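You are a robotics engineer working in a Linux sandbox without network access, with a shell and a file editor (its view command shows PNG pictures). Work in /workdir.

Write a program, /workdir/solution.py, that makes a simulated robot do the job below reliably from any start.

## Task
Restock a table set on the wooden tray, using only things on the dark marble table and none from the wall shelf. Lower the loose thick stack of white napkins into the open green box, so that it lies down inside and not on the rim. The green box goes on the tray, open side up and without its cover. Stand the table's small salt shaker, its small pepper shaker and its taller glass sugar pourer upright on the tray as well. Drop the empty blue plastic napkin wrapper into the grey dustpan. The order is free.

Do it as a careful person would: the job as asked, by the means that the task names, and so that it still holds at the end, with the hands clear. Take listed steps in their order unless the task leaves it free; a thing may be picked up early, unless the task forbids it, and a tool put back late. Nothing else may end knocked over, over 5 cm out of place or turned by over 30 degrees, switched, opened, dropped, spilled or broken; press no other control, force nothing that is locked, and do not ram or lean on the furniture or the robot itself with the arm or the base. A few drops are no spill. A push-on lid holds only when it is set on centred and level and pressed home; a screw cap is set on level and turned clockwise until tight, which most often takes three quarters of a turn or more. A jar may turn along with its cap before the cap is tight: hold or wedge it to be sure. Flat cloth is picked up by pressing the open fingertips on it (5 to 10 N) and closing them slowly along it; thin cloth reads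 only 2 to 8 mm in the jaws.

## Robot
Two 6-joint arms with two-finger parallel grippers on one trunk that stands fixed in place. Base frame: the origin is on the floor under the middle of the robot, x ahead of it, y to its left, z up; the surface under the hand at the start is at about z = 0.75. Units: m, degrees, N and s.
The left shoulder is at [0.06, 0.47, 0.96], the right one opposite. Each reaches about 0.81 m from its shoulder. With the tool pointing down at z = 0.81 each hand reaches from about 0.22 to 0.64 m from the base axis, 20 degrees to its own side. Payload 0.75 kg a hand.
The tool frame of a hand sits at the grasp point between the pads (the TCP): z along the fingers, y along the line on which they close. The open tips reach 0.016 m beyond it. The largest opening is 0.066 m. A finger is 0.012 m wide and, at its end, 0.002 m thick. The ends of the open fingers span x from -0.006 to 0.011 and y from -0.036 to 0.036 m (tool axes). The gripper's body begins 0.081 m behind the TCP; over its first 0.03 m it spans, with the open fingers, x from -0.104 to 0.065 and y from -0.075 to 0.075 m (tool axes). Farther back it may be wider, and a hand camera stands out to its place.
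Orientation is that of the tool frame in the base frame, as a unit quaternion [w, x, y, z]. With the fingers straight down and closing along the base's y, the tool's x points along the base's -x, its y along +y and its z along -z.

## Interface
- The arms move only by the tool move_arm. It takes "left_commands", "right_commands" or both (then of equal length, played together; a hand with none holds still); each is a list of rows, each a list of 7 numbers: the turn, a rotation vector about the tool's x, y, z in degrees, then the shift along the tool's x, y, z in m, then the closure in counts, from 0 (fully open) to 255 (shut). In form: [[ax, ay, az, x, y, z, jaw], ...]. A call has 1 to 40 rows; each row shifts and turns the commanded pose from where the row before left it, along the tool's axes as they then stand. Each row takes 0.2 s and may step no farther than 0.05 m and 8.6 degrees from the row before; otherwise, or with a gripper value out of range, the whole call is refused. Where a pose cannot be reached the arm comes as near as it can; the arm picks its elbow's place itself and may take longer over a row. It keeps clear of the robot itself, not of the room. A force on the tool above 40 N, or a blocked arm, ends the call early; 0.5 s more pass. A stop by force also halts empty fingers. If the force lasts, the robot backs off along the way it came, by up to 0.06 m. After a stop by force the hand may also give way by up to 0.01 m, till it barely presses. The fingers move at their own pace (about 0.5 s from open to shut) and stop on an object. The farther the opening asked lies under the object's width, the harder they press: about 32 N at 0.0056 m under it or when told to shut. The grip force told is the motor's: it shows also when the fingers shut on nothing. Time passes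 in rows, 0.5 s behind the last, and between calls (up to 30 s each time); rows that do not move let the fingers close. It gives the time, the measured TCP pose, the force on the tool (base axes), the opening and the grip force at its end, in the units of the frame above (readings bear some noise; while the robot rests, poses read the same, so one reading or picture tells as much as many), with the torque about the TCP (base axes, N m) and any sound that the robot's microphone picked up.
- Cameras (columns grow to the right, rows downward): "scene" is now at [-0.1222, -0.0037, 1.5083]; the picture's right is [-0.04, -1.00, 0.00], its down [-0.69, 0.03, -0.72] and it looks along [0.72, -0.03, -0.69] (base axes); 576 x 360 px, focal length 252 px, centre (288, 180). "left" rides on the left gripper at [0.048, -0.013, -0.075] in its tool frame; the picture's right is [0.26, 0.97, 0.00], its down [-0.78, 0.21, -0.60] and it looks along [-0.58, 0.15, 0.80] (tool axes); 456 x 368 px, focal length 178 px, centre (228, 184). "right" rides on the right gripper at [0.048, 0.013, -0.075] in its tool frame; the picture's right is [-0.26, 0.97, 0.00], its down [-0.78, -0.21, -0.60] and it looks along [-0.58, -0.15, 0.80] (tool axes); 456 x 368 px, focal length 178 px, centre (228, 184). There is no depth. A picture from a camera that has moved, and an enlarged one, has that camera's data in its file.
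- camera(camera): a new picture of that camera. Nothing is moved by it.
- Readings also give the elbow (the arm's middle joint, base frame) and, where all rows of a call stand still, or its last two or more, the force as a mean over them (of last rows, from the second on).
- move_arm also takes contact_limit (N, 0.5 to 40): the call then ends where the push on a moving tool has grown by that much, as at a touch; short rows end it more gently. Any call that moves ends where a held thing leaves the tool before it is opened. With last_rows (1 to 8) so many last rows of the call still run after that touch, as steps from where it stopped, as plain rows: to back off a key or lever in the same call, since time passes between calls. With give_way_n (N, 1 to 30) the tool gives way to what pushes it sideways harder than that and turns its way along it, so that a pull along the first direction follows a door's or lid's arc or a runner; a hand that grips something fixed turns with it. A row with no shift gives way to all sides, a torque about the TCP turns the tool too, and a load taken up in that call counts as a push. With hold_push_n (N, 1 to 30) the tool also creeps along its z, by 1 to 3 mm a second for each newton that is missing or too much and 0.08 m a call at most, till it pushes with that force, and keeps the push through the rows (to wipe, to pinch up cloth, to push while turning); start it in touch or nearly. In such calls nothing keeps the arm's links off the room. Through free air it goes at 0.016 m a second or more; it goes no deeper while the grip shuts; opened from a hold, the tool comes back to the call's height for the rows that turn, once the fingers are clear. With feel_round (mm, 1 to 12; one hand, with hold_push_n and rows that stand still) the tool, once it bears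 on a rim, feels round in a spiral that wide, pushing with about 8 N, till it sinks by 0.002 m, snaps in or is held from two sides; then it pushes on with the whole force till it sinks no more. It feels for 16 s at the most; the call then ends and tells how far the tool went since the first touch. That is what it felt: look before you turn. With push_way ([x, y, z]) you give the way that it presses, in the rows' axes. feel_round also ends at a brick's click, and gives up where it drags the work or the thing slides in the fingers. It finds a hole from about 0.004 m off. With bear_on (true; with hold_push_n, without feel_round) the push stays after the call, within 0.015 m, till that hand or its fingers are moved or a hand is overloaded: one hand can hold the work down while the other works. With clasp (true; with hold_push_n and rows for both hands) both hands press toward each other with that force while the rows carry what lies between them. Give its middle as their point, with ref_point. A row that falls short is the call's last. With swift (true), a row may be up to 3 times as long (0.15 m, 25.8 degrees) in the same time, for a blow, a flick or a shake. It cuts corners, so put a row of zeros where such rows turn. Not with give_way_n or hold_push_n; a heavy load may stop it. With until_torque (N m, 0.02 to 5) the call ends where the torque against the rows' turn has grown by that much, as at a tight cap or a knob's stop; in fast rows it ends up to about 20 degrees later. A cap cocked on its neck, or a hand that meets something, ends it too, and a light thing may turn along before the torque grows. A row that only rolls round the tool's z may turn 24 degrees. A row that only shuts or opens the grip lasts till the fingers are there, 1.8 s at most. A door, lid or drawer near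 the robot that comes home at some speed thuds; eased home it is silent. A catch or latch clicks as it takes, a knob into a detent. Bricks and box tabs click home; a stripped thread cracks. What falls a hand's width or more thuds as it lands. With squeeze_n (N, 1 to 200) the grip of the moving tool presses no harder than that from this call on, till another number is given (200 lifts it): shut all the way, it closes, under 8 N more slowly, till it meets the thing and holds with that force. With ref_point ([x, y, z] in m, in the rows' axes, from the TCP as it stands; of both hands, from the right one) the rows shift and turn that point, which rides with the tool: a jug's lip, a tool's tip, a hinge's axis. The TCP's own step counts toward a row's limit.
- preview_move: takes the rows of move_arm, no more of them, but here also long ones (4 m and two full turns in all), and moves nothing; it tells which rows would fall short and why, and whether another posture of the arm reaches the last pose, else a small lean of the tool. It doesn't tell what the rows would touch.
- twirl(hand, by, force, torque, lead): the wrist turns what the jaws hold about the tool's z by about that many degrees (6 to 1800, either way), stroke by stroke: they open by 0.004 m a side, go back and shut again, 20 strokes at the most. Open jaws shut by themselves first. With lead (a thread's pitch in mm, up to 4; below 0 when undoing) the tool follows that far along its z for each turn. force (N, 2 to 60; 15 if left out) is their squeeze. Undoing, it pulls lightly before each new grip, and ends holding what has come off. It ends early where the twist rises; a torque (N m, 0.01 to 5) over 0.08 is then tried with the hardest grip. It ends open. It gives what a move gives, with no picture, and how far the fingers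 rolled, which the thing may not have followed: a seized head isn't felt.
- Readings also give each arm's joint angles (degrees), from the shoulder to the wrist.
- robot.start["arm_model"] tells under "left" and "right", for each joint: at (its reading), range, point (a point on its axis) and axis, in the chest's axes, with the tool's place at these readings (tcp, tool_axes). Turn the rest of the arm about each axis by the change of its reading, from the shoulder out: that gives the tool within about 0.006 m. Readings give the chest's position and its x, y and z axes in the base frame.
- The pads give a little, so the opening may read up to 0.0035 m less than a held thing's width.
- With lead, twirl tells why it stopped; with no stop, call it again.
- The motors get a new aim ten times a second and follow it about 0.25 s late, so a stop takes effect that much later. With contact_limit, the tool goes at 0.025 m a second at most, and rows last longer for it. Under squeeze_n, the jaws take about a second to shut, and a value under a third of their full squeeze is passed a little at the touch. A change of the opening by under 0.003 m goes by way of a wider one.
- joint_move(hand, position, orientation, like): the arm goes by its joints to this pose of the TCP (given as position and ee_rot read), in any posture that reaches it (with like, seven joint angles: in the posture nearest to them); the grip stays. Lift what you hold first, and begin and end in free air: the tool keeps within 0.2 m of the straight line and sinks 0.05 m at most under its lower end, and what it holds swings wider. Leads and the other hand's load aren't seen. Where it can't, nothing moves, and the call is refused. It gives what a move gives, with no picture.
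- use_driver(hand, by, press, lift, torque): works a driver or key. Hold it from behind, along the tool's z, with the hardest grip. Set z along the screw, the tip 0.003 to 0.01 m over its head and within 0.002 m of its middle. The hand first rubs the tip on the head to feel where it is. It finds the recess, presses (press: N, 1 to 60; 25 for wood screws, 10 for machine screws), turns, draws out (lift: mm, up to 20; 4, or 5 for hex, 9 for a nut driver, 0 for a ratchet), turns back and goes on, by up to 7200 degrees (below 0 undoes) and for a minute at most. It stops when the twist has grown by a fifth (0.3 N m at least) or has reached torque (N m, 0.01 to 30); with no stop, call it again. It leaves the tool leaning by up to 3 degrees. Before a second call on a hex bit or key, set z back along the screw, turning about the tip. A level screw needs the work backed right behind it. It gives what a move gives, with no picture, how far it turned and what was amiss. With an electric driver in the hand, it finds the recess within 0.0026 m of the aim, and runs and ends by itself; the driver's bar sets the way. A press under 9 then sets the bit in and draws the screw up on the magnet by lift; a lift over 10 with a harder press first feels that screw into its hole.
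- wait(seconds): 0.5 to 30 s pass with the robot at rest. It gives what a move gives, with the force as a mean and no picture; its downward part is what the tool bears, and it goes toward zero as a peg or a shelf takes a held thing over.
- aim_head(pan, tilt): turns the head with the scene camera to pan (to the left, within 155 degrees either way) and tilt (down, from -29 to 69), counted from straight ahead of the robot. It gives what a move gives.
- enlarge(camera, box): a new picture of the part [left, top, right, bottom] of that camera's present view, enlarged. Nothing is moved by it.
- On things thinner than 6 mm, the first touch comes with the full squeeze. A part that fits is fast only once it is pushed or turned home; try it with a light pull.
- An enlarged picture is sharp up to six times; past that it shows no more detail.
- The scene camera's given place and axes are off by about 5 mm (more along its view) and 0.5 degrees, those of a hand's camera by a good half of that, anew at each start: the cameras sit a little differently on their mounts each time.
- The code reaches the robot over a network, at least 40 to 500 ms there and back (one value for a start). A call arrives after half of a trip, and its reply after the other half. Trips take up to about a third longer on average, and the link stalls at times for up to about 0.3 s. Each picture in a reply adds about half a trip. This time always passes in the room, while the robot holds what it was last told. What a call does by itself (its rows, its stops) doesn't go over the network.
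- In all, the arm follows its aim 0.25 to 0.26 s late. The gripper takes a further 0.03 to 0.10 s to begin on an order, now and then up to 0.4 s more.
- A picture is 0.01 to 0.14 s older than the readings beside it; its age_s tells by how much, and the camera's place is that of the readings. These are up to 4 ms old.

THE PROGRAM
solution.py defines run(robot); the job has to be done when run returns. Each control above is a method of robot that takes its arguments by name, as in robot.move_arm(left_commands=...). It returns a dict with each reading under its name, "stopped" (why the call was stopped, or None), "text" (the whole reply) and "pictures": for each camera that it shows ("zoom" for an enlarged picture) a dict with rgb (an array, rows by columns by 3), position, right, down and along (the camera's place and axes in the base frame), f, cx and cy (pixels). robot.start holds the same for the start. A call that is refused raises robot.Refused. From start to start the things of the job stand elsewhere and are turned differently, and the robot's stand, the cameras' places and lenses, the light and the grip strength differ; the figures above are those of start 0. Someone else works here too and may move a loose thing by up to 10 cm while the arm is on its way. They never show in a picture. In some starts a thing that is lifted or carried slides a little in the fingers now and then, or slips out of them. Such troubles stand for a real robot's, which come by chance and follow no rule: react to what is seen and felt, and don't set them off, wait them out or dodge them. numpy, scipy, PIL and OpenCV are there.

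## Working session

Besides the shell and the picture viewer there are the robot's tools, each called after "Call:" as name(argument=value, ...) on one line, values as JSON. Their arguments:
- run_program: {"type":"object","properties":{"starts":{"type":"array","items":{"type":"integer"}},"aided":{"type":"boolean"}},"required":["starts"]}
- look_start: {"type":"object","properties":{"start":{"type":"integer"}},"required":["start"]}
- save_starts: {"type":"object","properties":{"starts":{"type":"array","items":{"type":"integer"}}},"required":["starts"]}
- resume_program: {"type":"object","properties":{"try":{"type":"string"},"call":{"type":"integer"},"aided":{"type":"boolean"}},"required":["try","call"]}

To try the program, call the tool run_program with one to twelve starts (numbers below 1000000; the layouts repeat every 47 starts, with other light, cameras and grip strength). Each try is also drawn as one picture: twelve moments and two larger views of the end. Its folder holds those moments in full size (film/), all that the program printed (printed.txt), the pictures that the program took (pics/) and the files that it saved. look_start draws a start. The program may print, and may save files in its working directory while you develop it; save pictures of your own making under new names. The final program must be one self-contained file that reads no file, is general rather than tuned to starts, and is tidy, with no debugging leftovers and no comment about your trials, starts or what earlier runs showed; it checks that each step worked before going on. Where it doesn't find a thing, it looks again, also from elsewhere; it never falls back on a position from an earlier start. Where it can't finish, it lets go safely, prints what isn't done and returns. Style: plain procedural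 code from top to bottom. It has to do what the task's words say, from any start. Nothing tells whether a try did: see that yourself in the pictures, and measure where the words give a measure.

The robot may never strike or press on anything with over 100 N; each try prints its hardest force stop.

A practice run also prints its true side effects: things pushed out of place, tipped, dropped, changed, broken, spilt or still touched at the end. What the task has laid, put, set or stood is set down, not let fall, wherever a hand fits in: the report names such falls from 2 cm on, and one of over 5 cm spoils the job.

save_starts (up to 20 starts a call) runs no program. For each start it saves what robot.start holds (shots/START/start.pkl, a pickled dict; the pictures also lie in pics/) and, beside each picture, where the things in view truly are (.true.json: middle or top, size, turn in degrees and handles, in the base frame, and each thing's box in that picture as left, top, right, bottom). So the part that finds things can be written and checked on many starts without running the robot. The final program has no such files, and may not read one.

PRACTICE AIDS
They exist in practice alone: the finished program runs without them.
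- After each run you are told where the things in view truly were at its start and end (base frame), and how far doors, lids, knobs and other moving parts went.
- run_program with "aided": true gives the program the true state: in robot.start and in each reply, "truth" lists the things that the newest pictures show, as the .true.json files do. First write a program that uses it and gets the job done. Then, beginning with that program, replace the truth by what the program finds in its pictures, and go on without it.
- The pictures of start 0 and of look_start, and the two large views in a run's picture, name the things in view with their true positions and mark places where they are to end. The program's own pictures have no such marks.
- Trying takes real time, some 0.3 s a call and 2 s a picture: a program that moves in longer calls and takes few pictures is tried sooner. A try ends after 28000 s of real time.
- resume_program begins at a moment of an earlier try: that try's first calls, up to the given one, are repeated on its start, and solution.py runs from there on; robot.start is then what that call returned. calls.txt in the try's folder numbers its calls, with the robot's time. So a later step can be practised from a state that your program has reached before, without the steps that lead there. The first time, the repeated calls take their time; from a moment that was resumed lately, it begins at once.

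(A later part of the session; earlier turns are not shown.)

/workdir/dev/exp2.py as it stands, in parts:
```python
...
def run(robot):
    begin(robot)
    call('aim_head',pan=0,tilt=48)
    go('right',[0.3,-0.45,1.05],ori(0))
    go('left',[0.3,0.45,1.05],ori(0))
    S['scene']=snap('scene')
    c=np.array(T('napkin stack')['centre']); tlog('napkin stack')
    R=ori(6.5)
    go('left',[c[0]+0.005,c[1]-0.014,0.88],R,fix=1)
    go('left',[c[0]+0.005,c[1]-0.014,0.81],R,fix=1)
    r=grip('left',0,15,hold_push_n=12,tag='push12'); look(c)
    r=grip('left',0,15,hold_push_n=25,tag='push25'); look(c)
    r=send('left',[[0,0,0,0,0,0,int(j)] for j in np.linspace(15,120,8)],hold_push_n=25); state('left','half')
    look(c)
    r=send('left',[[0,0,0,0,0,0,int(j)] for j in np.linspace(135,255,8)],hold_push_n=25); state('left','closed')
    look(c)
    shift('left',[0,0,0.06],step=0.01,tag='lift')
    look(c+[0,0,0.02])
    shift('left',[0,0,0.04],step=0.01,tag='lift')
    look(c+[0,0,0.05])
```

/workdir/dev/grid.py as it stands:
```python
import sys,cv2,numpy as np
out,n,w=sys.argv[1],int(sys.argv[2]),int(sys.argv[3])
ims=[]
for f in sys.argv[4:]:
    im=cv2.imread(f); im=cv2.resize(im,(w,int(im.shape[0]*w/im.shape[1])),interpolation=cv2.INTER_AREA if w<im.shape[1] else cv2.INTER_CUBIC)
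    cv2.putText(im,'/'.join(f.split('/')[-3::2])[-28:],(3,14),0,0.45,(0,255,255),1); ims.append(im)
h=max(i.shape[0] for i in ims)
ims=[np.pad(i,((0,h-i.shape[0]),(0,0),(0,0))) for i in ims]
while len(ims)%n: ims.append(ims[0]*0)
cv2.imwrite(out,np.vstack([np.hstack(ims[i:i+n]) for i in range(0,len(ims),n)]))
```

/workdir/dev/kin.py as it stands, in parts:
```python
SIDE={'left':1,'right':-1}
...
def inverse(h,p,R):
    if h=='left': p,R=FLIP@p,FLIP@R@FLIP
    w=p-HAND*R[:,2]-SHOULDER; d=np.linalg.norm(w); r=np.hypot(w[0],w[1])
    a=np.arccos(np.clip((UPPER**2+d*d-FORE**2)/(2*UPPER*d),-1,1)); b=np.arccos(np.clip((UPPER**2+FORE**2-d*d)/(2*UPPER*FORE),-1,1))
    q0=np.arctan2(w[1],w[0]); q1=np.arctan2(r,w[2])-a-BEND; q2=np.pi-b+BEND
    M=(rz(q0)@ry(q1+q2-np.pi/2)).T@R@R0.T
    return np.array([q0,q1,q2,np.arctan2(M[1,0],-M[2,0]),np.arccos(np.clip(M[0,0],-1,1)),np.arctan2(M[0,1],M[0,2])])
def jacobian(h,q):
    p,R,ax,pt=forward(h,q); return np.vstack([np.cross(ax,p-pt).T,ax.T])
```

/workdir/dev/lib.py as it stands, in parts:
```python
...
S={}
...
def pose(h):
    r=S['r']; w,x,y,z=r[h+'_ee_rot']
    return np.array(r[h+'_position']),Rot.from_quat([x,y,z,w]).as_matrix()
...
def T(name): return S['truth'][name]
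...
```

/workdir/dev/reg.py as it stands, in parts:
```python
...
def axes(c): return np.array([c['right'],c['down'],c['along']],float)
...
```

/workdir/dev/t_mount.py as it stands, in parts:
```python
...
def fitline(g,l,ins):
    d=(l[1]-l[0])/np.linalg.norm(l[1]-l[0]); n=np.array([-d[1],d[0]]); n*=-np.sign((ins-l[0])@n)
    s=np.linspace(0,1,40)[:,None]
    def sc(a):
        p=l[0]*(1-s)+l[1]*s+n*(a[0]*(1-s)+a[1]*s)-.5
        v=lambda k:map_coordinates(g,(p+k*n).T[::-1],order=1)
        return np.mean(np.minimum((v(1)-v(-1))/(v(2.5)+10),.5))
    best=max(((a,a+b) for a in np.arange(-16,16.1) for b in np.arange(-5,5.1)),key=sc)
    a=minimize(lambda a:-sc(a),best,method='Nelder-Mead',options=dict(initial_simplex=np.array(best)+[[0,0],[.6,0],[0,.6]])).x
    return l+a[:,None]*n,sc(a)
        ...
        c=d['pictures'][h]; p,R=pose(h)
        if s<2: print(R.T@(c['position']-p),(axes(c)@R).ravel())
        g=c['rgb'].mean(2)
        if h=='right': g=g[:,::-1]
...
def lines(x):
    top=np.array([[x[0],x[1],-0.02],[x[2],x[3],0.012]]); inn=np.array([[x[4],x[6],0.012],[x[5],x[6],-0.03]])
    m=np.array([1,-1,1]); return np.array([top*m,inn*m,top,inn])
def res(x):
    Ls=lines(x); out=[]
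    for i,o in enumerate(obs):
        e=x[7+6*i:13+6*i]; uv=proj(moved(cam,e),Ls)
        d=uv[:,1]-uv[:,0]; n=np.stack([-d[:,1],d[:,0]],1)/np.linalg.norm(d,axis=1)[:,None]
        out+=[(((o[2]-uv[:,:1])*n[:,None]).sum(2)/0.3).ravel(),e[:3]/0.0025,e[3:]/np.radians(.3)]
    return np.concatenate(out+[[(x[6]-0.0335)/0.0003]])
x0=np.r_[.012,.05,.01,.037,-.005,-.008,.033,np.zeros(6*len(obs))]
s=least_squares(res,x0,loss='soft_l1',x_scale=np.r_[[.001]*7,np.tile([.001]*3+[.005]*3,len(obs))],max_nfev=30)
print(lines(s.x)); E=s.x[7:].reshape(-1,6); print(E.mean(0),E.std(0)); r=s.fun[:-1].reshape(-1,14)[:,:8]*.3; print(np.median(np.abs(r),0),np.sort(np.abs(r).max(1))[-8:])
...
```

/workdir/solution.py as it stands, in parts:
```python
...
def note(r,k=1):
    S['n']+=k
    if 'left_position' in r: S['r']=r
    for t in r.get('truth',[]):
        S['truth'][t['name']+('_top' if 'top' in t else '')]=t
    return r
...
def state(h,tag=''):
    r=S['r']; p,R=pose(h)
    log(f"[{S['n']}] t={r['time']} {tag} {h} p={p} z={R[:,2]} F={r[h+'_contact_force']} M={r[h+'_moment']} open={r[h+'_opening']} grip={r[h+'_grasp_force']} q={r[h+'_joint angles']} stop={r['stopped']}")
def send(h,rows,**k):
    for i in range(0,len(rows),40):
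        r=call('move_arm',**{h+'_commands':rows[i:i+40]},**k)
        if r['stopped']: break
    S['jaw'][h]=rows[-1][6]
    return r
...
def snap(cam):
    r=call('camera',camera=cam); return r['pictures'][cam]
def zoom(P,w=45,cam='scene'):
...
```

Call:
run_program(starts=[21,15], aided=true)

```text
start 21: the program ran to its end; ended at 146 s after 98 calls; force stops 0; side effects: none; picture: runs/008_start21/film.png
truly, at the start (base frame, m): napkin stack middle [0.37, 0.28, 0.767]; spare napkin box top [0.272, 0.153, 0.753], turned 86.0 degrees; spare napkin box middle [0.272, 0.153, 0.78], turned 86.0 degrees; tray top [0.56, -0.04, 0.759], turned -90.0 degrees; salt shaker middle [0.266, -0.059, 0.794], turned 67.0 degrees; pepper shaker middle [0.244, -0.27, 0.794], turned -15.0 degrees; sugar pourer middle [0.286, -0.365, 0.817], turned 122.0 degrees; napkin wrapper middle [0.533, 0.521, 0.763]; dustpan top [0.589, 0.287, 0.755], turned 177.0 degrees; dustpan middle [0.627, 0.285, 0.782], turned 177.0 degrees; wooden tray middle [0.56, -0.04, 0.781], turned -90.0 degrees
truly, at the end (base frame, m): napkin stack middle [0.37, 0.28, 0.767]; spare napkin box top [0.272, 0.153, 0.753], turned 86.0 degrees; spare napkin box middle [0.272, 0.153, 0.78], turned 86.0 degrees; tray top [0.56, -0.04, 0.759], turned -90.0 degrees; salt shaker middle [0.266, -0.059, 0.794], turned 67.0 degrees; pepper shaker middle [0.244, -0.27, 0.794], turned -15.0 degrees; sugar pourer middle [0.286, -0.365, 0.817], turned 122.0 degrees; napkin wrapper middle [0.533, 0.521, 0.763]; dustpan top [0.589, 0.287, 0.755], turned 177.0 degrees; wooden tray middle [0.56, -0.04, 0.781], turned -90.0 degrees

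start 15: the program ran to its end; ended at 135 s after 98 calls; force stops 0; side effects: none; picture: runs/008_start15/film.png
truly, at the start (base frame, m): napkin stack middle [0.42, 0.23, 0.767]; spare napkin box top [0.311, 0.001, 0.753], turned 83.0 degrees; spare napkin box middle [0.311, 0.001, 0.78], turned 83.0 degrees; tray top [0.61, -0.09, 0.759], turned -90.0 degrees; salt shaker middle [0.363, -0.133, 0.794], turned 110.0 degrees; pepper shaker middle [0.379, -0.323, 0.794], turned 98.0 degrees; sugar pourer middle [0.46, -0.43, 0.817], turned -32.0 degrees; napkin wrapper middle [0.583, 0.471, 0.763]; dustpan top [0.609, 0.244, 0.755], turned -174.0 degrees; wooden tray middle [0.61, -0.09, 0.781], turned -90.0 degrees; dustpan middle [0.647, 0.248, 0.782], turned -174.0 degrees
truly, at the end (base frame, m): napkin stack middle [0.42, 0.23, 0.767]; spare napkin box top [0.311, 0.001, 0.753], turned 83.0 degrees; spare napkin box middle [0.311, 0.001, 0.78], turned 83.0 degrees; tray top [0.61, -0.09, 0.759], turned -90.0 degrees; salt shaker middle [0.363, -0.133, 0.794], turned 110.0 degrees; pepper shaker middle [0.379, -0.323, 0.794], turned 98.0 degrees; sugar pourer middle [0.46, -0.43, 0.817], turned -32.0 degrees; napkin wrapper middle [0.583, 0.471, 0.763]; dustpan top [0.609, 0.244, 0.755], turned -174.0 degrees; wooden tray middle [0.61, -0.09, 0.781], turned -90.0 degrees
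```

```bash
cd /workdir; cat > dev/t_lag.py <<'E'
import sys,time,os
os.chdir('/tmp')
for f in('lib','reg','kin'): exec(open(f'/workdir/dev/{f}.py').read())
for run in sys.argv[1:]:
    D=pickle.load(open(f'/workdir/runs/{run}/data.pkl','rb'))
    for h in SIDE:
        Q=[];C=[];Tq=[];chk=[]
        for hh,cmd,r in D['log'][:-4]:
            if hh!=h: continue
            S['r']=r; q=inverse(h,*pose(h)); Q.append(q); C.append(inverse(h,*cmd)); chk.append(np.degrees(q)-np.array(r[h+'_joint angles'])[[0,1,3,4,5,6]])
            Tq.append(jacobian(h,q).T@np.r_[r[h+'_contact_force'],r[h+'_moment']])
        Q,C,Tq=np.degrees(Q),np.degrees(C),np.array(Tq); lag=C-Q
        print(run,h,'ik check',np.abs(chk).max(0).round(2))
        dq=np.diff(Q,axis=0)
        for j in range(6):
            k=np.polyfit(Tq[:,j],lag[:,j],1); pos=dq[:,j]>.4; neg=dq[:,j]<-.4; L=lag[1:,j]
            print(f'  j{j} lag=%.3f*tau%+.2f rms %.2f | + %.2f sd %.2f  - %.2f sd %.2f'%(*k,np.std(np.polyval(k,Tq[:,j])-lag[:,j]),L[pos].mean(),L[pos].std(),L[neg].mean(),L[neg].std()))
E
python3 dev/t_lag.py 008_start21 008_start15; python3 dev/grid.py dev/g.png 3 600 $(ls runs/008_start21/pics/*zoom.png)
```

```text
008_start21 left ik check [0.09 0.2  0.23 0.19 0.2  0.25]
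  j0 lag=-0.331*tau+0.01 rms 0.23 | + 0.18 sd 0.26  - -0.16 sd 0.16
  j1 lag=-0.122*tau-0.00 rms 0.66 | + 0.62 sd 0.18  - -0.80 sd 0.35
  j2 lag=-0.121*tau+0.03 rms 0.23 | + 0.45 sd 0.28  - -0.54 sd 0.17
  j3 lag=-0.091*tau-0.10 rms 0.32 | + 0.10 sd 0.32  - -0.33 sd 0.37
  j4 lag=0.024*tau-0.05 rms 0.31 | + 0.24 sd 0.12  - -0.33 sd 0.19
  j5 lag=-0.867*tau-0.03 rms 0.39 | + 0.16 sd 0.42  - -0.25 sd 0.30
008_start21 right ik check [0.12 0.2  0.2  0.16 0.19 0.22]
  j0 lag=-0.187*tau+0.18 rms 0.24 | + 0.25 sd 0.13  - 0.00 sd 0.20
  j1 lag=-0.117*tau-0.04 rms 0.72 | + 0.71 sd 0.15  - -0.89 sd 0.54
  j2 lag=-0.157*tau-0.09 rms 0.19 | + 0.31 sd 0.45  - -0.83 sd 0.20
  j3 lag=0.117*tau-0.43 rms 0.40 | + -0.33 sd 0.32  - -0.69 sd 0.48
  j4 lag=0.060*tau-0.11 rms 0.36 | + 0.29 sd 0.18  - -0.35 sd 0.26
  j5 lag=-1.662*tau+0.22 rms 0.41 | + 0.38 sd 0.32  - 0.05 sd 0.36
008_start15 left ik check [0.11 0.19 0.21 0.17 0.19 0.19]
  j0 lag=-0.376*tau+0.17 rms 0.31 | + 0.35 sd 0.20  - 0.09 sd 0.53
  j1 lag=-0.177*tau+0.01 rms 0.73 | + 0.60 sd 0.23  - -0.87 sd 0.39
  j2 lag=-0.140*tau-0.12 rms 0.32 | + 0.42 sd 0.42  - -0.76 sd 0.22
  j3 lag=-0.086*tau-0.42 rms 0.33 | + -0.16 sd 0.24  - -0.71 sd 0.35
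  j4 lag=0.112*tau+0.03 rms 0.46 | + 0.53 sd 0.21  - -0.35 sd 0.39
  j5 lag=0.104*tau+0.31 rms 0.45 | + 0.70 sd 0.23  - 0.09 sd 0.51
008_start15 right ik check [0.1  0.16 0.24 0.2  0.19 0.21]
  j0 lag=-0.318*tau+0.13 rms 0.30 | + 0.31 sd 0.33  - -0.06 sd 0.29
  j1 lag=-0.122*tau-0.01 rms 0.63 | + 0.65 sd 0.31  - -0.79 sd 0.49
  j2 lag=-0.151*tau+0.01 rms 0.43 | + 0.44 sd 0.40  - -0.89 sd 0.52
  j3 lag=0.506*tau-0.39 rms 0.36 | + -0.47 sd 0.35  - -0.67 sd 0.42
  j4 lag=0.048*tau-0.11 rms 0.43 | + 0.31 sd 0.40  - -0.33 sd 0.32
  j5 lag=1.708*tau+0.14 rms 0.41 | + 0.39 sd 0.36  - -0.06 sd 0.32
```

View /workdir/dev/g.png

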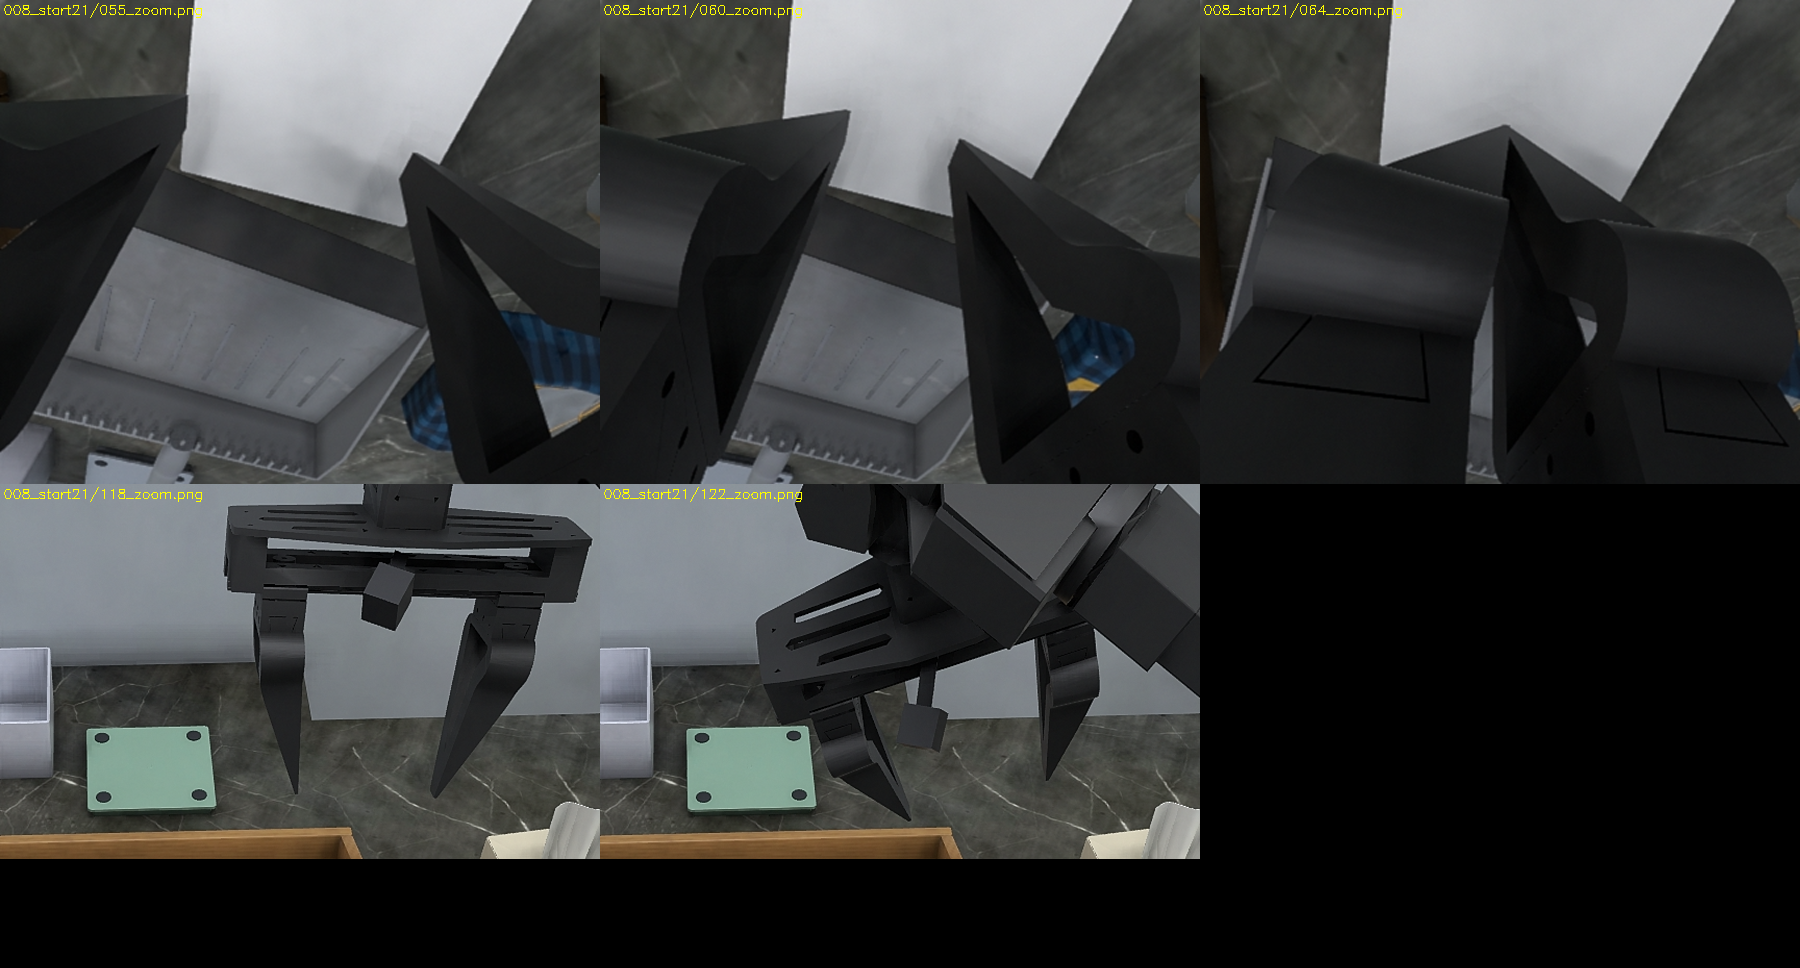

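```bash
cd /workdir; python3 - <<'E'
s=open('dev/t_mount.py').read()
s=s.replace("[x[4],x[6],0.012],[x[5],x[6],-0.03]","[x[4],x[6],0.008],[x[5],x[7],-0.03]").replace("x[7+6*i:13+6*i]","x[8+6*i:14+6*i]").replace("-.008,.033,","-.008,.034,.037,").replace("[.001]*7","[.001]*8").replace("s.x[7:]","s.x[8:]").replace("/0.0003]","/0.003]")
s=s.replace("        if s<2: print(R.T@(c['position']-p),(axes(c)@R).ravel())\n","")
open('dev/t_mount.py','w').write(s)
E
python3 dev/t_mount.py; python3 - <<'E'
import os
os.chdir('/tmp')
for f in('lib','reg','kin'): exec(open(f'/workdir/dev/{f}.py').read())
for run in('007_start21','007_start6'):
    D=pickle.load(open(f'/workdir/runs/{run}/data.pkl','rb'))
    for hh in SIDE:
        v=[]
        for h,r,c in D['views']:
            if h!=hh: continue
            S['r']=r; p,R=pose(h); v.append(np.r_[R.T@(c['position']-p)*1000,(axes(c)@R)[2]*57.3])
        print(np.mean(v,0).round(2),np.std(v,0).round(2))
E
```

```text
[ 0.0481 -0.0128 -0.0745] [0.0007 0.0006 0.0008] [[ 0.2562  0.9666 -0.0002]
 [-0.7756  0.2054 -0.5968]
 [-0.5768  0.1531  0.8024]]
60
[[[ 0.0161 -0.0504 -0.02  ]
  [ 0.0097 -0.0363  0.012 ]]

 [[-0.0015 -0.0327  0.008 ]
  [-0.0153 -0.0366 -0.03  ]]

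 [[ 0.0161  0.0504 -0.02  ]
  [ 0.0097  0.0363  0.012 ]]

 [[-0.0015  0.0327  0.008 ]
  [-0.0153  0.0366 -0.03  ]]]
[ 0.      0.0005  0.     -0.0006 -0.0001  0.0004] [0.0025 0.0016 0.0029 0.0024 0.0024 0.0037]
[0.0795 0.111  0.1547 0.1011 0.1076 0.097  0.1507 0.1253] [0.8526 0.8608 0.8855 0.9553 1.0463 1.2906 1.7785 3.7661]
6 left [-1.9 -2.3 -1.1]
6 right [ 0.8 -1.6  1.8]
8 left [-2.7  0.1 -0.5]
8 right [-3.4 -1.3  3.5]
21 left [ 0.1  0.8 -3.6]
21 right [ 4.7  2.3 -4.2]
[ 47.89 -12.41 -73.77 -33.06   8.72  45.98] [0.84 0.72 0.3  0.09 0.09 0.06]
[ 47.44  12.25 -74.96 -33.08  -8.76  45.96] [1.2  0.81 0.47 0.13 0.08 0.09]
[ 48.29 -12.71 -73.81 -33.03   8.77  45.99] [0.62 0.5  0.38 0.15 0.11 0.1 ]
[ 47.36  13.1  -74.99 -33.1   -8.76  45.94] [0.84 0.77 0.48 0.11 0.06 0.08]
```

```bash
cd /workdir
cat > dev/core.py <<'E'
import cv2
import numpy as np
from scipy.ndimage import map_coordinates
from scipy.optimize import least_squares, minimize
from scipy.spatial.transform import Rotation

# ---------------------------------------------------------------- robot data
TABLE = 0.75
SIDE = {"left": 1, "right": -1}
MIRROR = np.diag([1.0, -1.0, 1.0])
UP = np.array([0.0, 0.0, 1.0])
SHOULDER = np.array([0.06, -0.47, 0.96])
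UPPER_ARM, FOREARM, HAND, ELBOW_BEND = 0.3059, 0.30, 0.1997, np.radians(11.31)
TOOL_AHEAD = np.array([[0.0, 0, 1], [0, 1, 0], [-1, 0, 0]])
TOOL_DOWN = np.diag([-1.0, 1.0, -1.0])
FRICTION_LAG = np.radians([0.17, 0.72, 0.55, 0.17, 0.33, 0.22])
FULL_OPENING = 0.066
CAMERA_AT = np.array([0.0481, -0.0128, -0.0745])
CAMERA_AXES = Rotation.from_matrix([[0.2562, 0.9666, 0.0], [-0.7756, 0.2054, -0.5968],
                                    [-0.5768, 0.1531, 0.8024]]).as_matrix()
FINGER_EDGES = np.array([[[0.0161, 0.0504, -0.02], [0.0101, 0.0372, 0.01]],
                         [[-0.0020, 0.0328, 0.0066], [-0.0153, 0.0366, -0.03]]])
# Spread of: joint zeros, sag per N m, the head camera's place and axes, the tool's place and axes.
ERROR_SPREAD = np.r_[np.radians([2, 2, 2, 3, 2, 2.5, 0.15, 0.3, 0.6, 0.6]), [0.006] * 3,
                     np.radians([0.5] * 3), [0.0012] * 3, np.radians([0.4] * 3)]
LOCAL_SPREAD = np.r_[[0.001] * 3, np.radians([0.15] * 3)]
MAP_STEP, MAP_CORNER, MAP_SHAPE = 0.0015, np.array([0.08, -0.80]), (600, 1040)

state = {}
arms = {}


# ------------------------------------------------------------------ geometry
def rot_x(a):
    return np.array([[1, 0, 0], [0, np.cos(a), -np.sin(a)], [0, np.sin(a), np.cos(a)]])


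def rot_y(a):
    return np.array([[np.cos(a), 0, np.sin(a)], [0, 1, 0], [-np.sin(a), 0, np.cos(a)]])


def rot_z(a):
    return np.array([[np.cos(a), -np.sin(a), 0], [np.sin(a), np.cos(a), 0], [0, 0, 1]])


def from_vector(v):
    return Rotation.from_rotvec(v).as_matrix()


def to_vector(R):
    return Rotation.from_matrix(R).as_rotvec()


def heading(yaw):
    return np.array([np.cos(yaw), np.sin(yaw), 0.0])


def wrap(angle, period=2 * np.pi):
    return (angle + period / 2) % period - period / 2


def pointing(yaw, lean=0.0):
    """Tool axes with the fingers down, leaning toward the heading `yaw` and closing across it."""
    return rot_z(yaw) @ rot_y(-lean) @ TOOL_DOWN


def forward(hand, q):
    """Tool pose, joint axes and joint places for six joint angles."""
    waist = rot_z(q[0])
    fore = waist @ rot_y(q[1] + q[2] - np.pi / 2)
    rolled = fore @ rot_x(q[3])
    R = rolled @ rot_y(q[4]) @ rot_x(q[5]) @ TOOL_AHEAD
    elbow = SHOULDER + waist @ rot_y(q[1] + ELBOW_BEND) @ UP * UPPER_ARM
    wrist = elbow + fore[:, 0] * FOREARM
    p = wrist + R[:, 2] * HAND
    axes = np.array([UP, waist[:, 1], waist[:, 1], fore[:, 0], rolled[:, 1], R[:, 2]])
    places = np.array([SHOULDER, SHOULDER, elbow, wrist, wrist, wrist])
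    if hand == "left":
        return MIRROR @ p, MIRROR @ R @ MIRROR, -axes @ MIRROR, places @ MIRROR
    return p, R, axes, places


def inverse(hand, p, R):
    """Joint angles, elbow up, that come nearest to a tool pose."""
    if hand == "left":
        p, R = MIRROR @ p, MIRROR @ R @ MIRROR
    w = p - HAND * R[:, 2] - SHOULDER
    d = np.linalg.norm(w)
    a = np.arccos(np.clip((UPPER_ARM**2 + d * d - FOREARM**2) / (2 * UPPER_ARM * d), -1, 1))
    b = np.arccos(np.clip((UPPER_ARM**2 + FOREARM**2 - d * d) / (2 * UPPER_ARM * FOREARM), -1, 1))
    q = [np.arctan2(w[1], w[0]), np.arctan2(np.hypot(w[0], w[1]), w[2]) - a - ELBOW_BEND, np.pi - b + ELBOW_BEND]
    M = (rot_z(q[0]) @ rot_y(q[1] + q[2] - np.pi / 2)).T @ R @ TOOL_AHEAD.T
    return np.array(q + [np.arctan2(M[1, 0], -M[2, 0]), np.arccos(np.clip(M[0, 0], -1, 1)),
                         np.arctan2(M[0, 1], M[0, 2])])


# ------------------------------------------------- where the hands truly are
def error_basis(hand, q):
    """How each entry of ERROR_SPREAD shifts and turns the tool in this posture."""
    p, R, axes, places = forward(hand, q)
    J = np.vstack([np.cross(axes, p - places).T, axes.T])
    middles = np.array([places[1] + places[2], places[2] + places[4], places[4] + p]) / 2
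    weights = np.array([8.0, 7.0, 9.0])
    torque = [np.cross(UP, middles[k:] - places[j]) @ axes[j] @ weights[k:]
              for j, k in ((1, 0), (2, 1), (3, 2), (4, 2))]
    zero = np.zeros((3, 3))
    head = np.block([[np.eye(3), np.cross(np.eye(3), p - [-0.13, 0, 1.5]).T], [zero, np.eye(3)]])
    return np.hstack([J, J[:, 1:5] * torque, head, np.block([[R, zero], [zero, R]])]) * ERROR_SPREAD


def error_kernel(q, basis, sightings):
    return np.hstack([basis @ other.T + np.diag(LOCAL_SPREAD**2) * np.exp(-np.sum((q - at) ** 2 * [8, 8, 8, 2, 2, 1]))
                      for at, other, _, _ in sightings])


def learn_error(hand, q, error, spread):
    """Add a measured gap between the read and the true tool pose to the arm's error model."""
    arm = arms[hand]
    seen = arm["sightings"] = arm["sightings"][-39:] + [(q, error_basis(hand, q), error, spread)]
    K = np.vstack([error_kernel(at, basis, seen) for at, basis, _, _ in seen])
    K += np.diag(np.concatenate([s[3] for s in seen]) ** 2)
    arm["weights"] = np.linalg.solve(K, np.concatenate([s[2] for s in seen]))


def pose_error(hand, q):
    arm = arms[hand]
    if not arm["sightings"]:
        return np.zeros(6)
    return error_kernel(q, error_basis(hand, q), arm["sightings"]) @ arm["weights"]


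def pose_at(hand, q):
    p, R = forward(hand, q)[:2]
    error = pose_error(hand, q)
    return p + error[:3], from_vector(error[3:]) @ R


def tool_pose(hand):
    return pose_at(hand, arms[hand]["q"])


def joints_for(hand, p, R):
    q = inverse(hand, p, R)
    for _ in range(3):
        error = pose_error(hand, q)
        q = inverse(hand, p - error[:3], from_vector(-error[3:]) @ R)
    return q


# -------------------------------------------------------------------- moving
def note(reply):
    """Keep the readings of a reply."""
    devnote(reply)  # DEV
    for hand, arm in arms.items():
        w, x, y, z = reply[hand + "_ee_rot"]
        arm["q"] = inverse(hand, np.array(reply[hand + "_position"]), Rotation.from_quat([x, y, z, w]).as_matrix())
        arm["force"] = np.array(reply.get(hand + "_mean force", reply[hand + "_contact_force"]))
        arm["opening"] = reply[hand + "_opening"]
        arm["grip"] = reply[hand + "_grasp_force"]
    return reply["stopped"]


def jaw_counts(opening):
    return int(np.clip(round(255 * (1 - opening / FULL_OPENING)), 0, 255))


def rows_between(a, b, jaw):
    """Rows that take the commanded pose from a to b within the limits of a row."""
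    turn = to_vector(a[1].T @ b[1])
    n = int(max(np.linalg.norm(b[0] - a[0]) / 0.049, np.degrees(np.linalg.norm(turn)) / 8.5)) + 1
    return [np.degrees(turn / n).tolist() + ((a[1] @ from_vector(turn * i / n)).T @ (b[0] - a[0]) / n).tolist() + [jaw]
            for i in range(n)]


def follow(hand, path, opening=None, **options):
    """Play a list of joint postures, leading each joint by its friction. Returns why it stopped, if it did."""
    arm = arms[hand]
    if opening is not None:
        arm["jaw"] = jaw_counts(opening)
    for first in range(0, len(path), 18):
        last, lag, rows = arm["q"], arm["lag"], []
        commanded = forward(hand, last + lag)
        for q in path[first:first + 18]:
            lag = np.clip(lag + (q - last) * 5, -np.maximum(FRICTION_LAG, -lag), np.maximum(FRICTION_LAG, lag))
            lag = np.where(np.abs(q - last) > 0.02, np.clip(lag, -FRICTION_LAG, FRICTION_LAG), lag)
            aim = forward(hand, q + lag)
            rows += rows_between(commanded, aim, arm["jaw"])
            commanded, last = aim, q
        before = arm["q"]
        stopped = note(state["robot"].move_arm(**{hand + "_commands": rows[:40]}, **options))
        if stopped or "hold_push_n" in options:
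            arm["lag"] = np.clip(arm["lag"] + (arm["q"] - before) * 5, -FRICTION_LAG, FRICTION_LAG)
        else:
            arm["lag"] = np.clip(last + lag - arm["q"], -2 * FRICTION_LAG, 2 * FRICTION_LAG)
        if stopped:
            return stopped
    return None


def line(hand, start, end, step):
    """Joint postures along a straight line between two true tool poses."""
    turn = to_vector(end[1] @ start[1].T)
    n = int(max(np.linalg.norm(end[0] - start[0]) / step, np.linalg.norm(turn) / min(4 * step, 0.11))) + 1
    return [joints_for(hand, start[0] + (end[0] - start[0]) * s, from_vector(turn * s) @ start[1])
            for s in np.arange(1, n + 1) / n]


def move(hand, p, R=None, step=0.03, within=None, opening=None, **options):
    """Go straight to a true tool pose, and correct until the tool is `within` that distance of it."""
    p = np.asarray(p, float)
    R = tool_pose(hand)[1] if R is None else R
    for _ in range(4):
        stopped = follow(hand, line(hand, tool_pose(hand), (p, R), step), opening, **options)
        at, axes = tool_pose(hand)
        devmove(hand, p, R, stopped)  # DEV
        if stopped or within is None:
            break
        if np.linalg.norm(at - p) < within and np.linalg.norm(to_vector(axes @ R.T)) < 10 * within:
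            break
    return stopped


def shift(hand, by, **options):
    return move(hand, tool_pose(hand)[0] + by, **options)


def set_jaws(hand, opening, rows=2, **options):
    """Change the opening, evenly over some rows, with the arm standing still."""
    arm = arms[hand]
    counts = np.linspace(arm["jaw"], jaw_counts(opening), rows + 1)[1:]
    arm["jaw"] = jaw_counts(opening)
    commands = [[0, 0, 0, 0, 0, 0, int(c)] for c in [*counts, arm["jaw"], arm["jaw"]]]
    stopped = note(state["robot"].move_arm(**{hand + "_commands": commands}, **options))
    devmove(hand, None, None, stopped)  # DEV
    return stopped


# ------------------------------------------------------------------- cameras
def camera_axes(view):
    return np.array([view["right"], view["down"], view["along"]], float)


def placed(view, position, axes):
    return dict(view, position=position, right=axes[0], down=axes[1], along=axes[2])


def nudged(view, twist):
    return placed(view, view["position"] + twist[:3], camera_axes(view) @ from_vector(twist[3:]).T)


def project(view, points):
    d = (np.asarray(points, float) - view["position"]) @ camera_axes(view).T
    return np.array([view["cx"], view["cy"]]) + view["f"] * d[..., :2] / np.maximum(d[..., 2:], 1e-3)


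def cast(view, pixels, z):
    """Where the rays through some pixels meet the level z."""
    flat = (np.asarray(pixels, float) - [view["cx"], view["cy"]]) / view["f"]
    rays = np.concatenate([flat, np.ones_like(flat[..., :1])], -1) @ camera_axes(view)
    return view["position"] + rays * ((z - view["position"][2]) / rays[..., 2])[..., None]


def sample(image, pixels):
    return map_coordinates(image, [pixels[..., 1] - 0.5, pixels[..., 0] - 0.5], order=1, mode="nearest")


def picture(camera):
    return devnote(state["robot"].camera(camera=camera))["pictures"][camera]


def enlarged(camera, box):
    return devnote(state["robot"].enlarge(camera=camera, box=[int(b) for b in box]))["pictures"]["zoom"]


def table_view():
    """A sharp head-camera picture of the work area, put together from six enlarged ones."""
    wide = picture("scene")
    state["wide"] = wide
    height, width = wide["rgb"].shape[:2]
    corners = project(wide, [[x, y, TABLE] for x in (0.17, 0.88) for y in (-0.6, 0.68)])
    left, bottom = max(corners[:, 0].min(), 0), min(corners[:, 1].max(), height)
    w = int(np.ceil((min(corners[:, 0].max(), width) - left) / 24)) * 8
    h = w * 5 // 8
    left = min(int(left), width - 3 * w)
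    tiles = [enlarged("scene", [left + i * w, int(bottom) - (j + 1) * h, left + (i + 1) * w, int(bottom) - j * h])
             for j in range(2) for i in range(3)]
    k = tiles[0]["f"] / wide["f"]
    view = dict(tiles[0], cx=wide["cx"] * k, cy=wide["cy"] * k)
    size = (int(width * k), int(height * k))
    view["rgb"] = cv2.warpAffine(wide["rgb"], np.array([[k, 0, (k - 1) / 2], [0, k, (k - 1) / 2]]), size)
    for tile in tiles:
        offset = np.array([[1, 0, view["cx"] - tile["cx"]], [0, 1, view["cy"] - tile["cy"]]], float)
        cv2.warpAffine(tile["rgb"], offset, size, dst=view["rgb"], borderMode=cv2.BORDER_TRANSPARENT)
    return view


def close_view(point, radius=0.13):
    """An enlarged head-camera picture around a point."""
    wide = state["wide"]
    height, width = wide["rgb"].shape[:2]
    h = max(30, int(radius * wide["f"] / np.linalg.norm(point - wide["position"]) / 5) * 5)
    w = h * 8 // 5
    u, v = np.clip(project(wide, point), [w, h], [width - w, height - h]).astype(int)
    return enlarged("scene", [u - w, v - h, u + w, v + h])


def map_points(cells, z=TABLE):
    xy = MAP_CORNER + MAP_STEP * np.asarray(cells, float)
    return np.concatenate([xy, np.full_like(xy[..., :1], z)], -1)


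def top_down(view, image, z=TABLE):
    """A picture redrawn on the table's map, as if all in it lay at the level z."""
    pixels = project(view, map_points(np.moveaxis(np.indices(MAP_SHAPE), 0, -1), z))
    pixels = np.clip(pixels - 0.5, -9, 9999).astype(np.float32)
    return cv2.remap(image, pixels[..., 0], pixels[..., 1], cv2.INTER_LINEAR)


def marble_pattern(view, hidden=None, reach=2.0):
    """The fine pattern of the bare table top on the map, and where it could be seen."""
    rgb = view["rgb"].astype(np.float32)
    flat = top_down(view, rgb if hidden is None else rgb * ~hidden[..., None])
    smooth = cv2.GaussianBlur(flat, (0, 0), 2)
    grey = smooth.mean(2)
    depth = (map_points(np.moveaxis(np.indices(MAP_SHAPE), 0, -1)) - view["position"]) @ view["along"]
    bare = (grey > 8) & (np.ptp(smooth, axis=2) < 0.3 * grey) & (depth < reach)
    usual = np.median(grey[bare]) if bare.any() else 0
    bare &= (grey > 0.55 * usual) & (grey < 1.7 * usual)
    bare = cv2.erode(bare.astype(np.float32), np.ones((7, 7)))

    def blur(values, sigma):
        return cv2.GaussianBlur(values * bare, (0, 0), sigma) / (cv2.GaussianBlur(bare, (0, 0), sigma) + 1e-4)

    level = np.log(flat.mean(2) + 5)
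    fine = (blur(level, 1.1) - blur(level, 5)) * bare
    return np.clip(fine / (np.sqrt(blur(fine**2, 10)) + 0.006), -2.5, 2.5), bare


def match_marble(view, hidden, search):
    """Correct a hand camera's pose so that the marble it sees matches the head camera's map."""
    for radius, half in ((search, 22), (6, 16), (3, 16)):
        pattern, bare = marble_pattern(view, hidden, 0.45)
        cover = cv2.blur(bare, (2 * half, 2 * half))
        m = half + radius
        seen, mapped = [], []
        for i, j in np.argwhere(cover[m:-m:12, m:-m:12] > 0.6) * 12 + m:
            score = cv2.matchTemplate(state["marble"][i - m:i + m, j - m:j + m],
                                      pattern[i - half:i + half, j - half:j + half], cv2.TM_CCORR)
            a, b = np.unravel_index(score.argmax(), score.shape)
            if score[a, b] > 0.6 * half**2 * cover[i, j] and 0 < min(a, b) and max(a, b) < 2 * radius:
                peak = [(s[2] - s[0]) / (2 * (2 * s[1] - s[0] - s[2]) + 1e-9)
                        for s in (score[a - 1:a + 2, b], score[a, b - 1:b + 2])]
                seen.append([i - 0.5, j - 0.5])
                mapped.append(np.add(seen[-1], peak) + [a - radius, b - radius])
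        if len(seen) < 25:
            return None
        seen, mapped = np.array(seen), np.array(mapped)
        agree = cv2.findHomography(seen, mapped, cv2.RANSAC, 2.0 if radius == search else 1.0, maxIters=5000)[1]
        if agree is None or agree.sum() < 20:
            return None
        agree = agree.ravel() > 0
        pixels, points = project(view, map_points(seen[agree])), map_points(mapped[agree])
        fit = least_squares(lambda x: np.r_[(cast(nudged(view, x), pixels, TABLE) - points)[:, :2].ravel() / 0.001,
                                            x[:3] / 0.02, x[3:] / 0.07], np.zeros(6), loss="soft_l1")
        view = nudged(view, fit.x)
    if agree.sum() < max(35, 0.45 * len(agree)):
        return None
    return dict(view, spread=2 * np.sqrt(np.diag(np.linalg.inv(fit.jac.T @ fit.jac))))


def nominal_mount(hand):
    """A hand camera's place and axes in the tool frame."""
    if hand == "left":
        return CAMERA_AT, CAMERA_AXES
    return MIRROR @ CAMERA_AT, np.diag([-1.0, 1, 1]) @ CAMERA_AXES @ MIRROR


def find_mount(hand, views):
    """Find how the camera sits on the hand from the outline of the open fingers."""
    camera = placed(views[0], *nominal_mount(hand))
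    greys = [view["rgb"].mean(2) for view in views]
    edges = np.concatenate([FINGER_EDGES, FINGER_EDGES @ MIRROR])
    middles = np.repeat([[0.004, 0.04, -0.01], [0.004, -0.04, -0.01]], 2, axis=0)
    points = edges[:, :1] + (edges[:, 1:] - edges[:, :1]) * np.linspace(0, 1, 25)[:, None]
    along = np.diff(project(camera, edges), axis=1)[:, 0]
    out = along[:, ::-1] * [1, -1] / np.linalg.norm(along, axis=1, keepdims=True)
    out *= np.sign(np.sum((project(camera, edges.mean(1)) - project(camera, middles)) * out, 1, keepdims=True))

    def contrast(offsets, width):
        pixels = project(camera, points - offsets[..., None, None, :])
        steps = [1 - (sample(g, pixels - width * out[:, None]) + 5) / (sample(g, pixels + width * out[:, None]) + 5)
                 for g in greys]
        return np.clip(steps, -0.1, 0.55).mean(axis=(0, -1, -2))

    grid = np.stack(np.meshgrid(*[np.arange(-0.009, 0.0091, 0.001)] * 3), -1).reshape(-1, 3)
    best = grid[contrast(grid, 1.5).argmax()]
    simplex = best + np.r_[np.zeros((1, 3)), 0.0005 * np.eye(3)]
    best = minimize(lambda x: -contrast(x, 0.8), best, method="Nelder-Mead",
                    options={"initial_simplex": simplex, "xatol": 2e-5}).x
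    arms[hand]["camera_at"] = camera["position"] + best
    log("mount", hand, best * 1000, contrast(best, 0.8))  # DEV


def finger_mask(hand, view):
    """The part of a hand camera's picture that the fingers may cover."""
    camera = placed(view, arms[hand]["camera_at"], nominal_mount(hand)[1])
    outline = np.array([[x, y, z] for xs, ys, z in (((-0.003, 0.011), (-0.001, 0.003), 0.017),
                                                    ((-0.020, 0.018), (0.002, 0.024), -0.035),
                                                    ((-0.022, 0.029), (0.002, 0.028), -0.052))
                        for x in xs for y in ys]) + [0, arms[hand]["opening"] / 2, 0]
    mask = np.zeros(view["rgb"].shape[:2], np.uint8)
    for finger in (outline, outline @ MIRROR):
        pixels = np.clip(project(camera, finger), -3000, 3000).astype(np.int32)
        cv2.fillConvexPoly(mask, cv2.convexHull(pixels), 1)
    return cv2.dilate(mask, np.ones((5, 5))) > 0


def locate(hand, view):
    """Give a hand camera's picture its true pose, and learn from it where the hand is."""
    arm = arms[hand]
    at, axes = nominal_mount(hand)
    R = Rotation.from_matrix(camera_axes(view).T @ axes).as_matrix()
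    p = view["position"] - R @ at
    q = inverse(hand, p, R)
    hidden = finger_mask(hand, view)

    def on_tool():
        true_p, true_R = pose_at(hand, q)
        return placed(view, true_p + true_R @ arm["camera_at"], axes @ true_R.T)

    found = match_marble(on_tool(), hidden, 14 if len(arm["sightings"]) > 1 else 36)
    if found is not None:
        true_R = camera_axes(found).T @ axes
        error = np.r_[found["position"] - true_R @ arm["camera_at"] - p, to_vector(true_R @ R.T)]
        surprise = error - pose_error(hand, q)
        log("locate", hand, "surprise", surprise[:3] * 1000, np.degrees(surprise[3:]), "sd", found["spread"][:3] * 1000)  # DEV
        if len(arm["sightings"]) < 3 or np.linalg.norm(surprise[:3]) < 0.012:
            learn_error(hand, q, error, np.hypot(found["spread"], LOCAL_SPREAD * 0.4))
    else:  # DEV
        log("locate", hand, "no match")  # DEV
    return dict(on_tool(), hidden=hidden)


def hand_view(hand):
    return locate(hand, picture(hand))


def begin(robot):
    state.clear()
    state["robot"] = robot
    for hand in SIDE:
        arms[hand] = {"jaw": 0, "lag": np.zeros(6), "sightings": [], "camera_at": nominal_mount(hand)[0]}
    note(robot.start)


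def park(hand):
    move(hand, [0.22, 0.49 * SIDE[hand], 1.06], pointing(0), step=0.04)


def survey():
    """Map the table with the head camera, and find out how each arm's readings differ from the truth."""
    note(state["robot"].aim_head(pan=0, tilt=50))
    for hand in SIDE:
        park(hand)
    state["view"] = table_view()
    state["marble"] = marble_pattern(state["view"])[0]


def calibrate(hand):
    side = SIDE[hand]
    views = []
    for x, y, yaw, lean in ((0.42, 0.40, -10, 10), (0.33, 0.27, 20, -15), (0.33, 0.10, -60, 0)):
        move(hand, [x, y * side, 0.98], pointing(np.radians(yaw * side), np.radians(lean)), step=0.04)
        views.append(picture(hand))
    find_mount(hand, views + [state["robot"].start["pictures"][hand]])
    for view in views:
        locate(hand, view)


E
cat > dev/devlib.py <<'E'
import pickle
np.set_printoptions(precision=4,suppress=True,linewidth=250)
LOG=open('log.txt','w'); DEV={'n':-1,'truth':{},'t':0}
def log(*a):
    print(*[np.round(x,1) if isinstance(x,np.ndarray) and x.size and np.abs(x).max()>1.5 else x for x in a],file=LOG); LOG.flush()
def devnote(r):
    DEV['n']+=1; DEV['t']=r.get('time',DEV['t'])
    if 'left_position' in r: DEV['r']=r
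    for t in r.get('truth',[]): DEV['truth'][t['name']+('_top' if 'top' in t else '')]=t
    return r
def devmove(h,p,R,stopped):
    at,ax=tool_pose(h); a=arms[h]
    e='jaws' if p is None else f"err={np.round(1000*(at-p),1)} rot={np.degrees(np.linalg.norm(to_vector(ax@R.T))):.1f}"
    snd=[l for l in DEV['r']['text'].split('\n') if 'sound' in l or 'heard' in l]
    log(f"[{DEV['n']}] t={DEV['t']} {h[0]} p={at} {e} F={np.round(a['force'],0)} open={a['opening']} grip={a['grip']}",('STOP '+stopped[:110]) if stopped else '',*snd)
def T(name): return DEV['truth'][name]
def tlog(name): log('   ',{k:v for k,v in T(name).items() if k not in('box','size')})
rad=np.radians
E
cat > dev/mk.sh <<'E'
#!/bin/bash
cd /workdir; cat dev/core.py dev/devlib.py "$@" > solution.py; python3 -m py_compile solution.py && echo ok
E
cat > dev/exp5.py <<'E'
def look(c,r=0.1):
    close_view(np.array(c),r); v=picture('left'); tlog('napkin stack'); return v
def stack_top(view):
    g=view['rgb'].min(2); m=(g>170).astype('u1')
    m=cv2.morphologyEx(m,cv2.MORPH_OPEN,np.ones((5,5)))
    n,lab=cv2.connectedComponents(m); u,v=project(view,np.array(T('napkin stack')['centre'])+[0,0,.017]).astype(int)
    cs=cv2.findContours((lab==lab[v,u]).astype('u1'),cv2.RETR_EXTERNAL,cv2.CHAIN_APPROX_NONE)[0][0][:,0]+.5
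    P=cast(view,cs,0.784)[:,:2]
    (cx,cy),wh,a=cv2.minAreaRect((P*1000).astype('f4')); log('stack',cx,cy,wh,a)
    return np.array([cx/1000,cy/1000,0.784]),wrap(rad(a),np.pi/2)
def run(robot):
    begin(robot); survey(); calibrate('left'); h='left'
    c=np.array(T('napkin stack')['centre'])
    move(h,[c[0]-0.045,c[1],0.90],pointing(0),within=.002)
    c,yaw=stack_top(hand_view(h))
    for depth,force in((0.024,12),(0.028,30),(0.02,6)):
        d=heading(yaw+rad(-45))
        p=c-d*(0.0728-depth-0.004); R=pointing(yaw+rad(-45))
        move(h,[p[0],p[1],0.84],R,within=.0015); hand_view(h)
        move(h,[p[0],p[1],0.772],R,step=.01,within=.0015)
        look(p)
        set_jaws(h,0,8,squeeze_n=force); look(p)
        move(h,[p[0],p[1],0.83],R,step=.008); look(p+[0,0,.03])
        move(h,[p[0],p[1],0.772],R,step=.008); set_jaws(h,.066)
        move(h,[p[0],p[1],0.86],R)
        c=np.array(T('napkin stack')['centre'])
        move(h,[c[0]-0.045,c[1],0.90],pointing(0),within=.002)
        c,yaw=stack_top(hand_view(h))
E
dev/mk.sh dev/exp5.py
```

```text
ok
```

Call:
run_program(starts=[15], aided=true)

```text
start 15: the program ran to its end; ended at 104 s after 84 calls; force stops 2, the hardest at 43 N; side effects: none; picture: runs/009_start15/film.png
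truly, at the start (base frame, m): napkin stack middle [0.42, 0.23, 0.767]; spare napkin box top [0.311, 0.001, 0.753], turned 83.0 degrees; spare napkin box middle [0.311, 0.001, 0.78], turned 83.0 degrees; tray top [0.61, -0.09, 0.759], turned -90.0 degrees; salt shaker middle [0.363, -0.133, 0.794], turned 110.0 degrees; pepper shaker middle [0.379, -0.323, 0.794], turned 98.0 degrees; sugar pourer middle [0.46, -0.43, 0.817], turned -32.0 degrees; napkin wrapper middle [0.583, 0.471, 0.763]; dustpan top [0.609, 0.244, 0.755], turned -174.0 degrees; wooden tray middle [0.61, -0.09, 0.781], turned -90.0 degrees; dustpan middle [0.647, 0.248, 0.782], turned -174.0 degrees
truly, at the end (base frame, m): napkin stack middle [0.452, 0.195, 0.769]; spare napkin box top [0.311, 0.001, 0.753], turned 83.0 degrees; spare napkin box middle [0.311, 0.001, 0.78], turned 83.0 degrees; tray top [0.61, -0.09, 0.759], turned -90.0 degrees; salt shaker middle [0.363, -0.133, 0.794], turned 110.0 degrees; pepper shaker middle [0.379, -0.323, 0.794], turned 98.0 degrees; sugar pourer middle [0.46, -0.43, 0.817], turned -32.0 degrees; napkin wrapper middle [0.583, 0.471, 0.763]; dustpan top [0.609, 0.244, 0.755], turned -174.0 degrees; dustpan middle [0.647, 0.248, 0.782], turned -174.0 degrees; wooden tray middle [0.61, -0.09, 0.781], turned -90.0 degrees
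```

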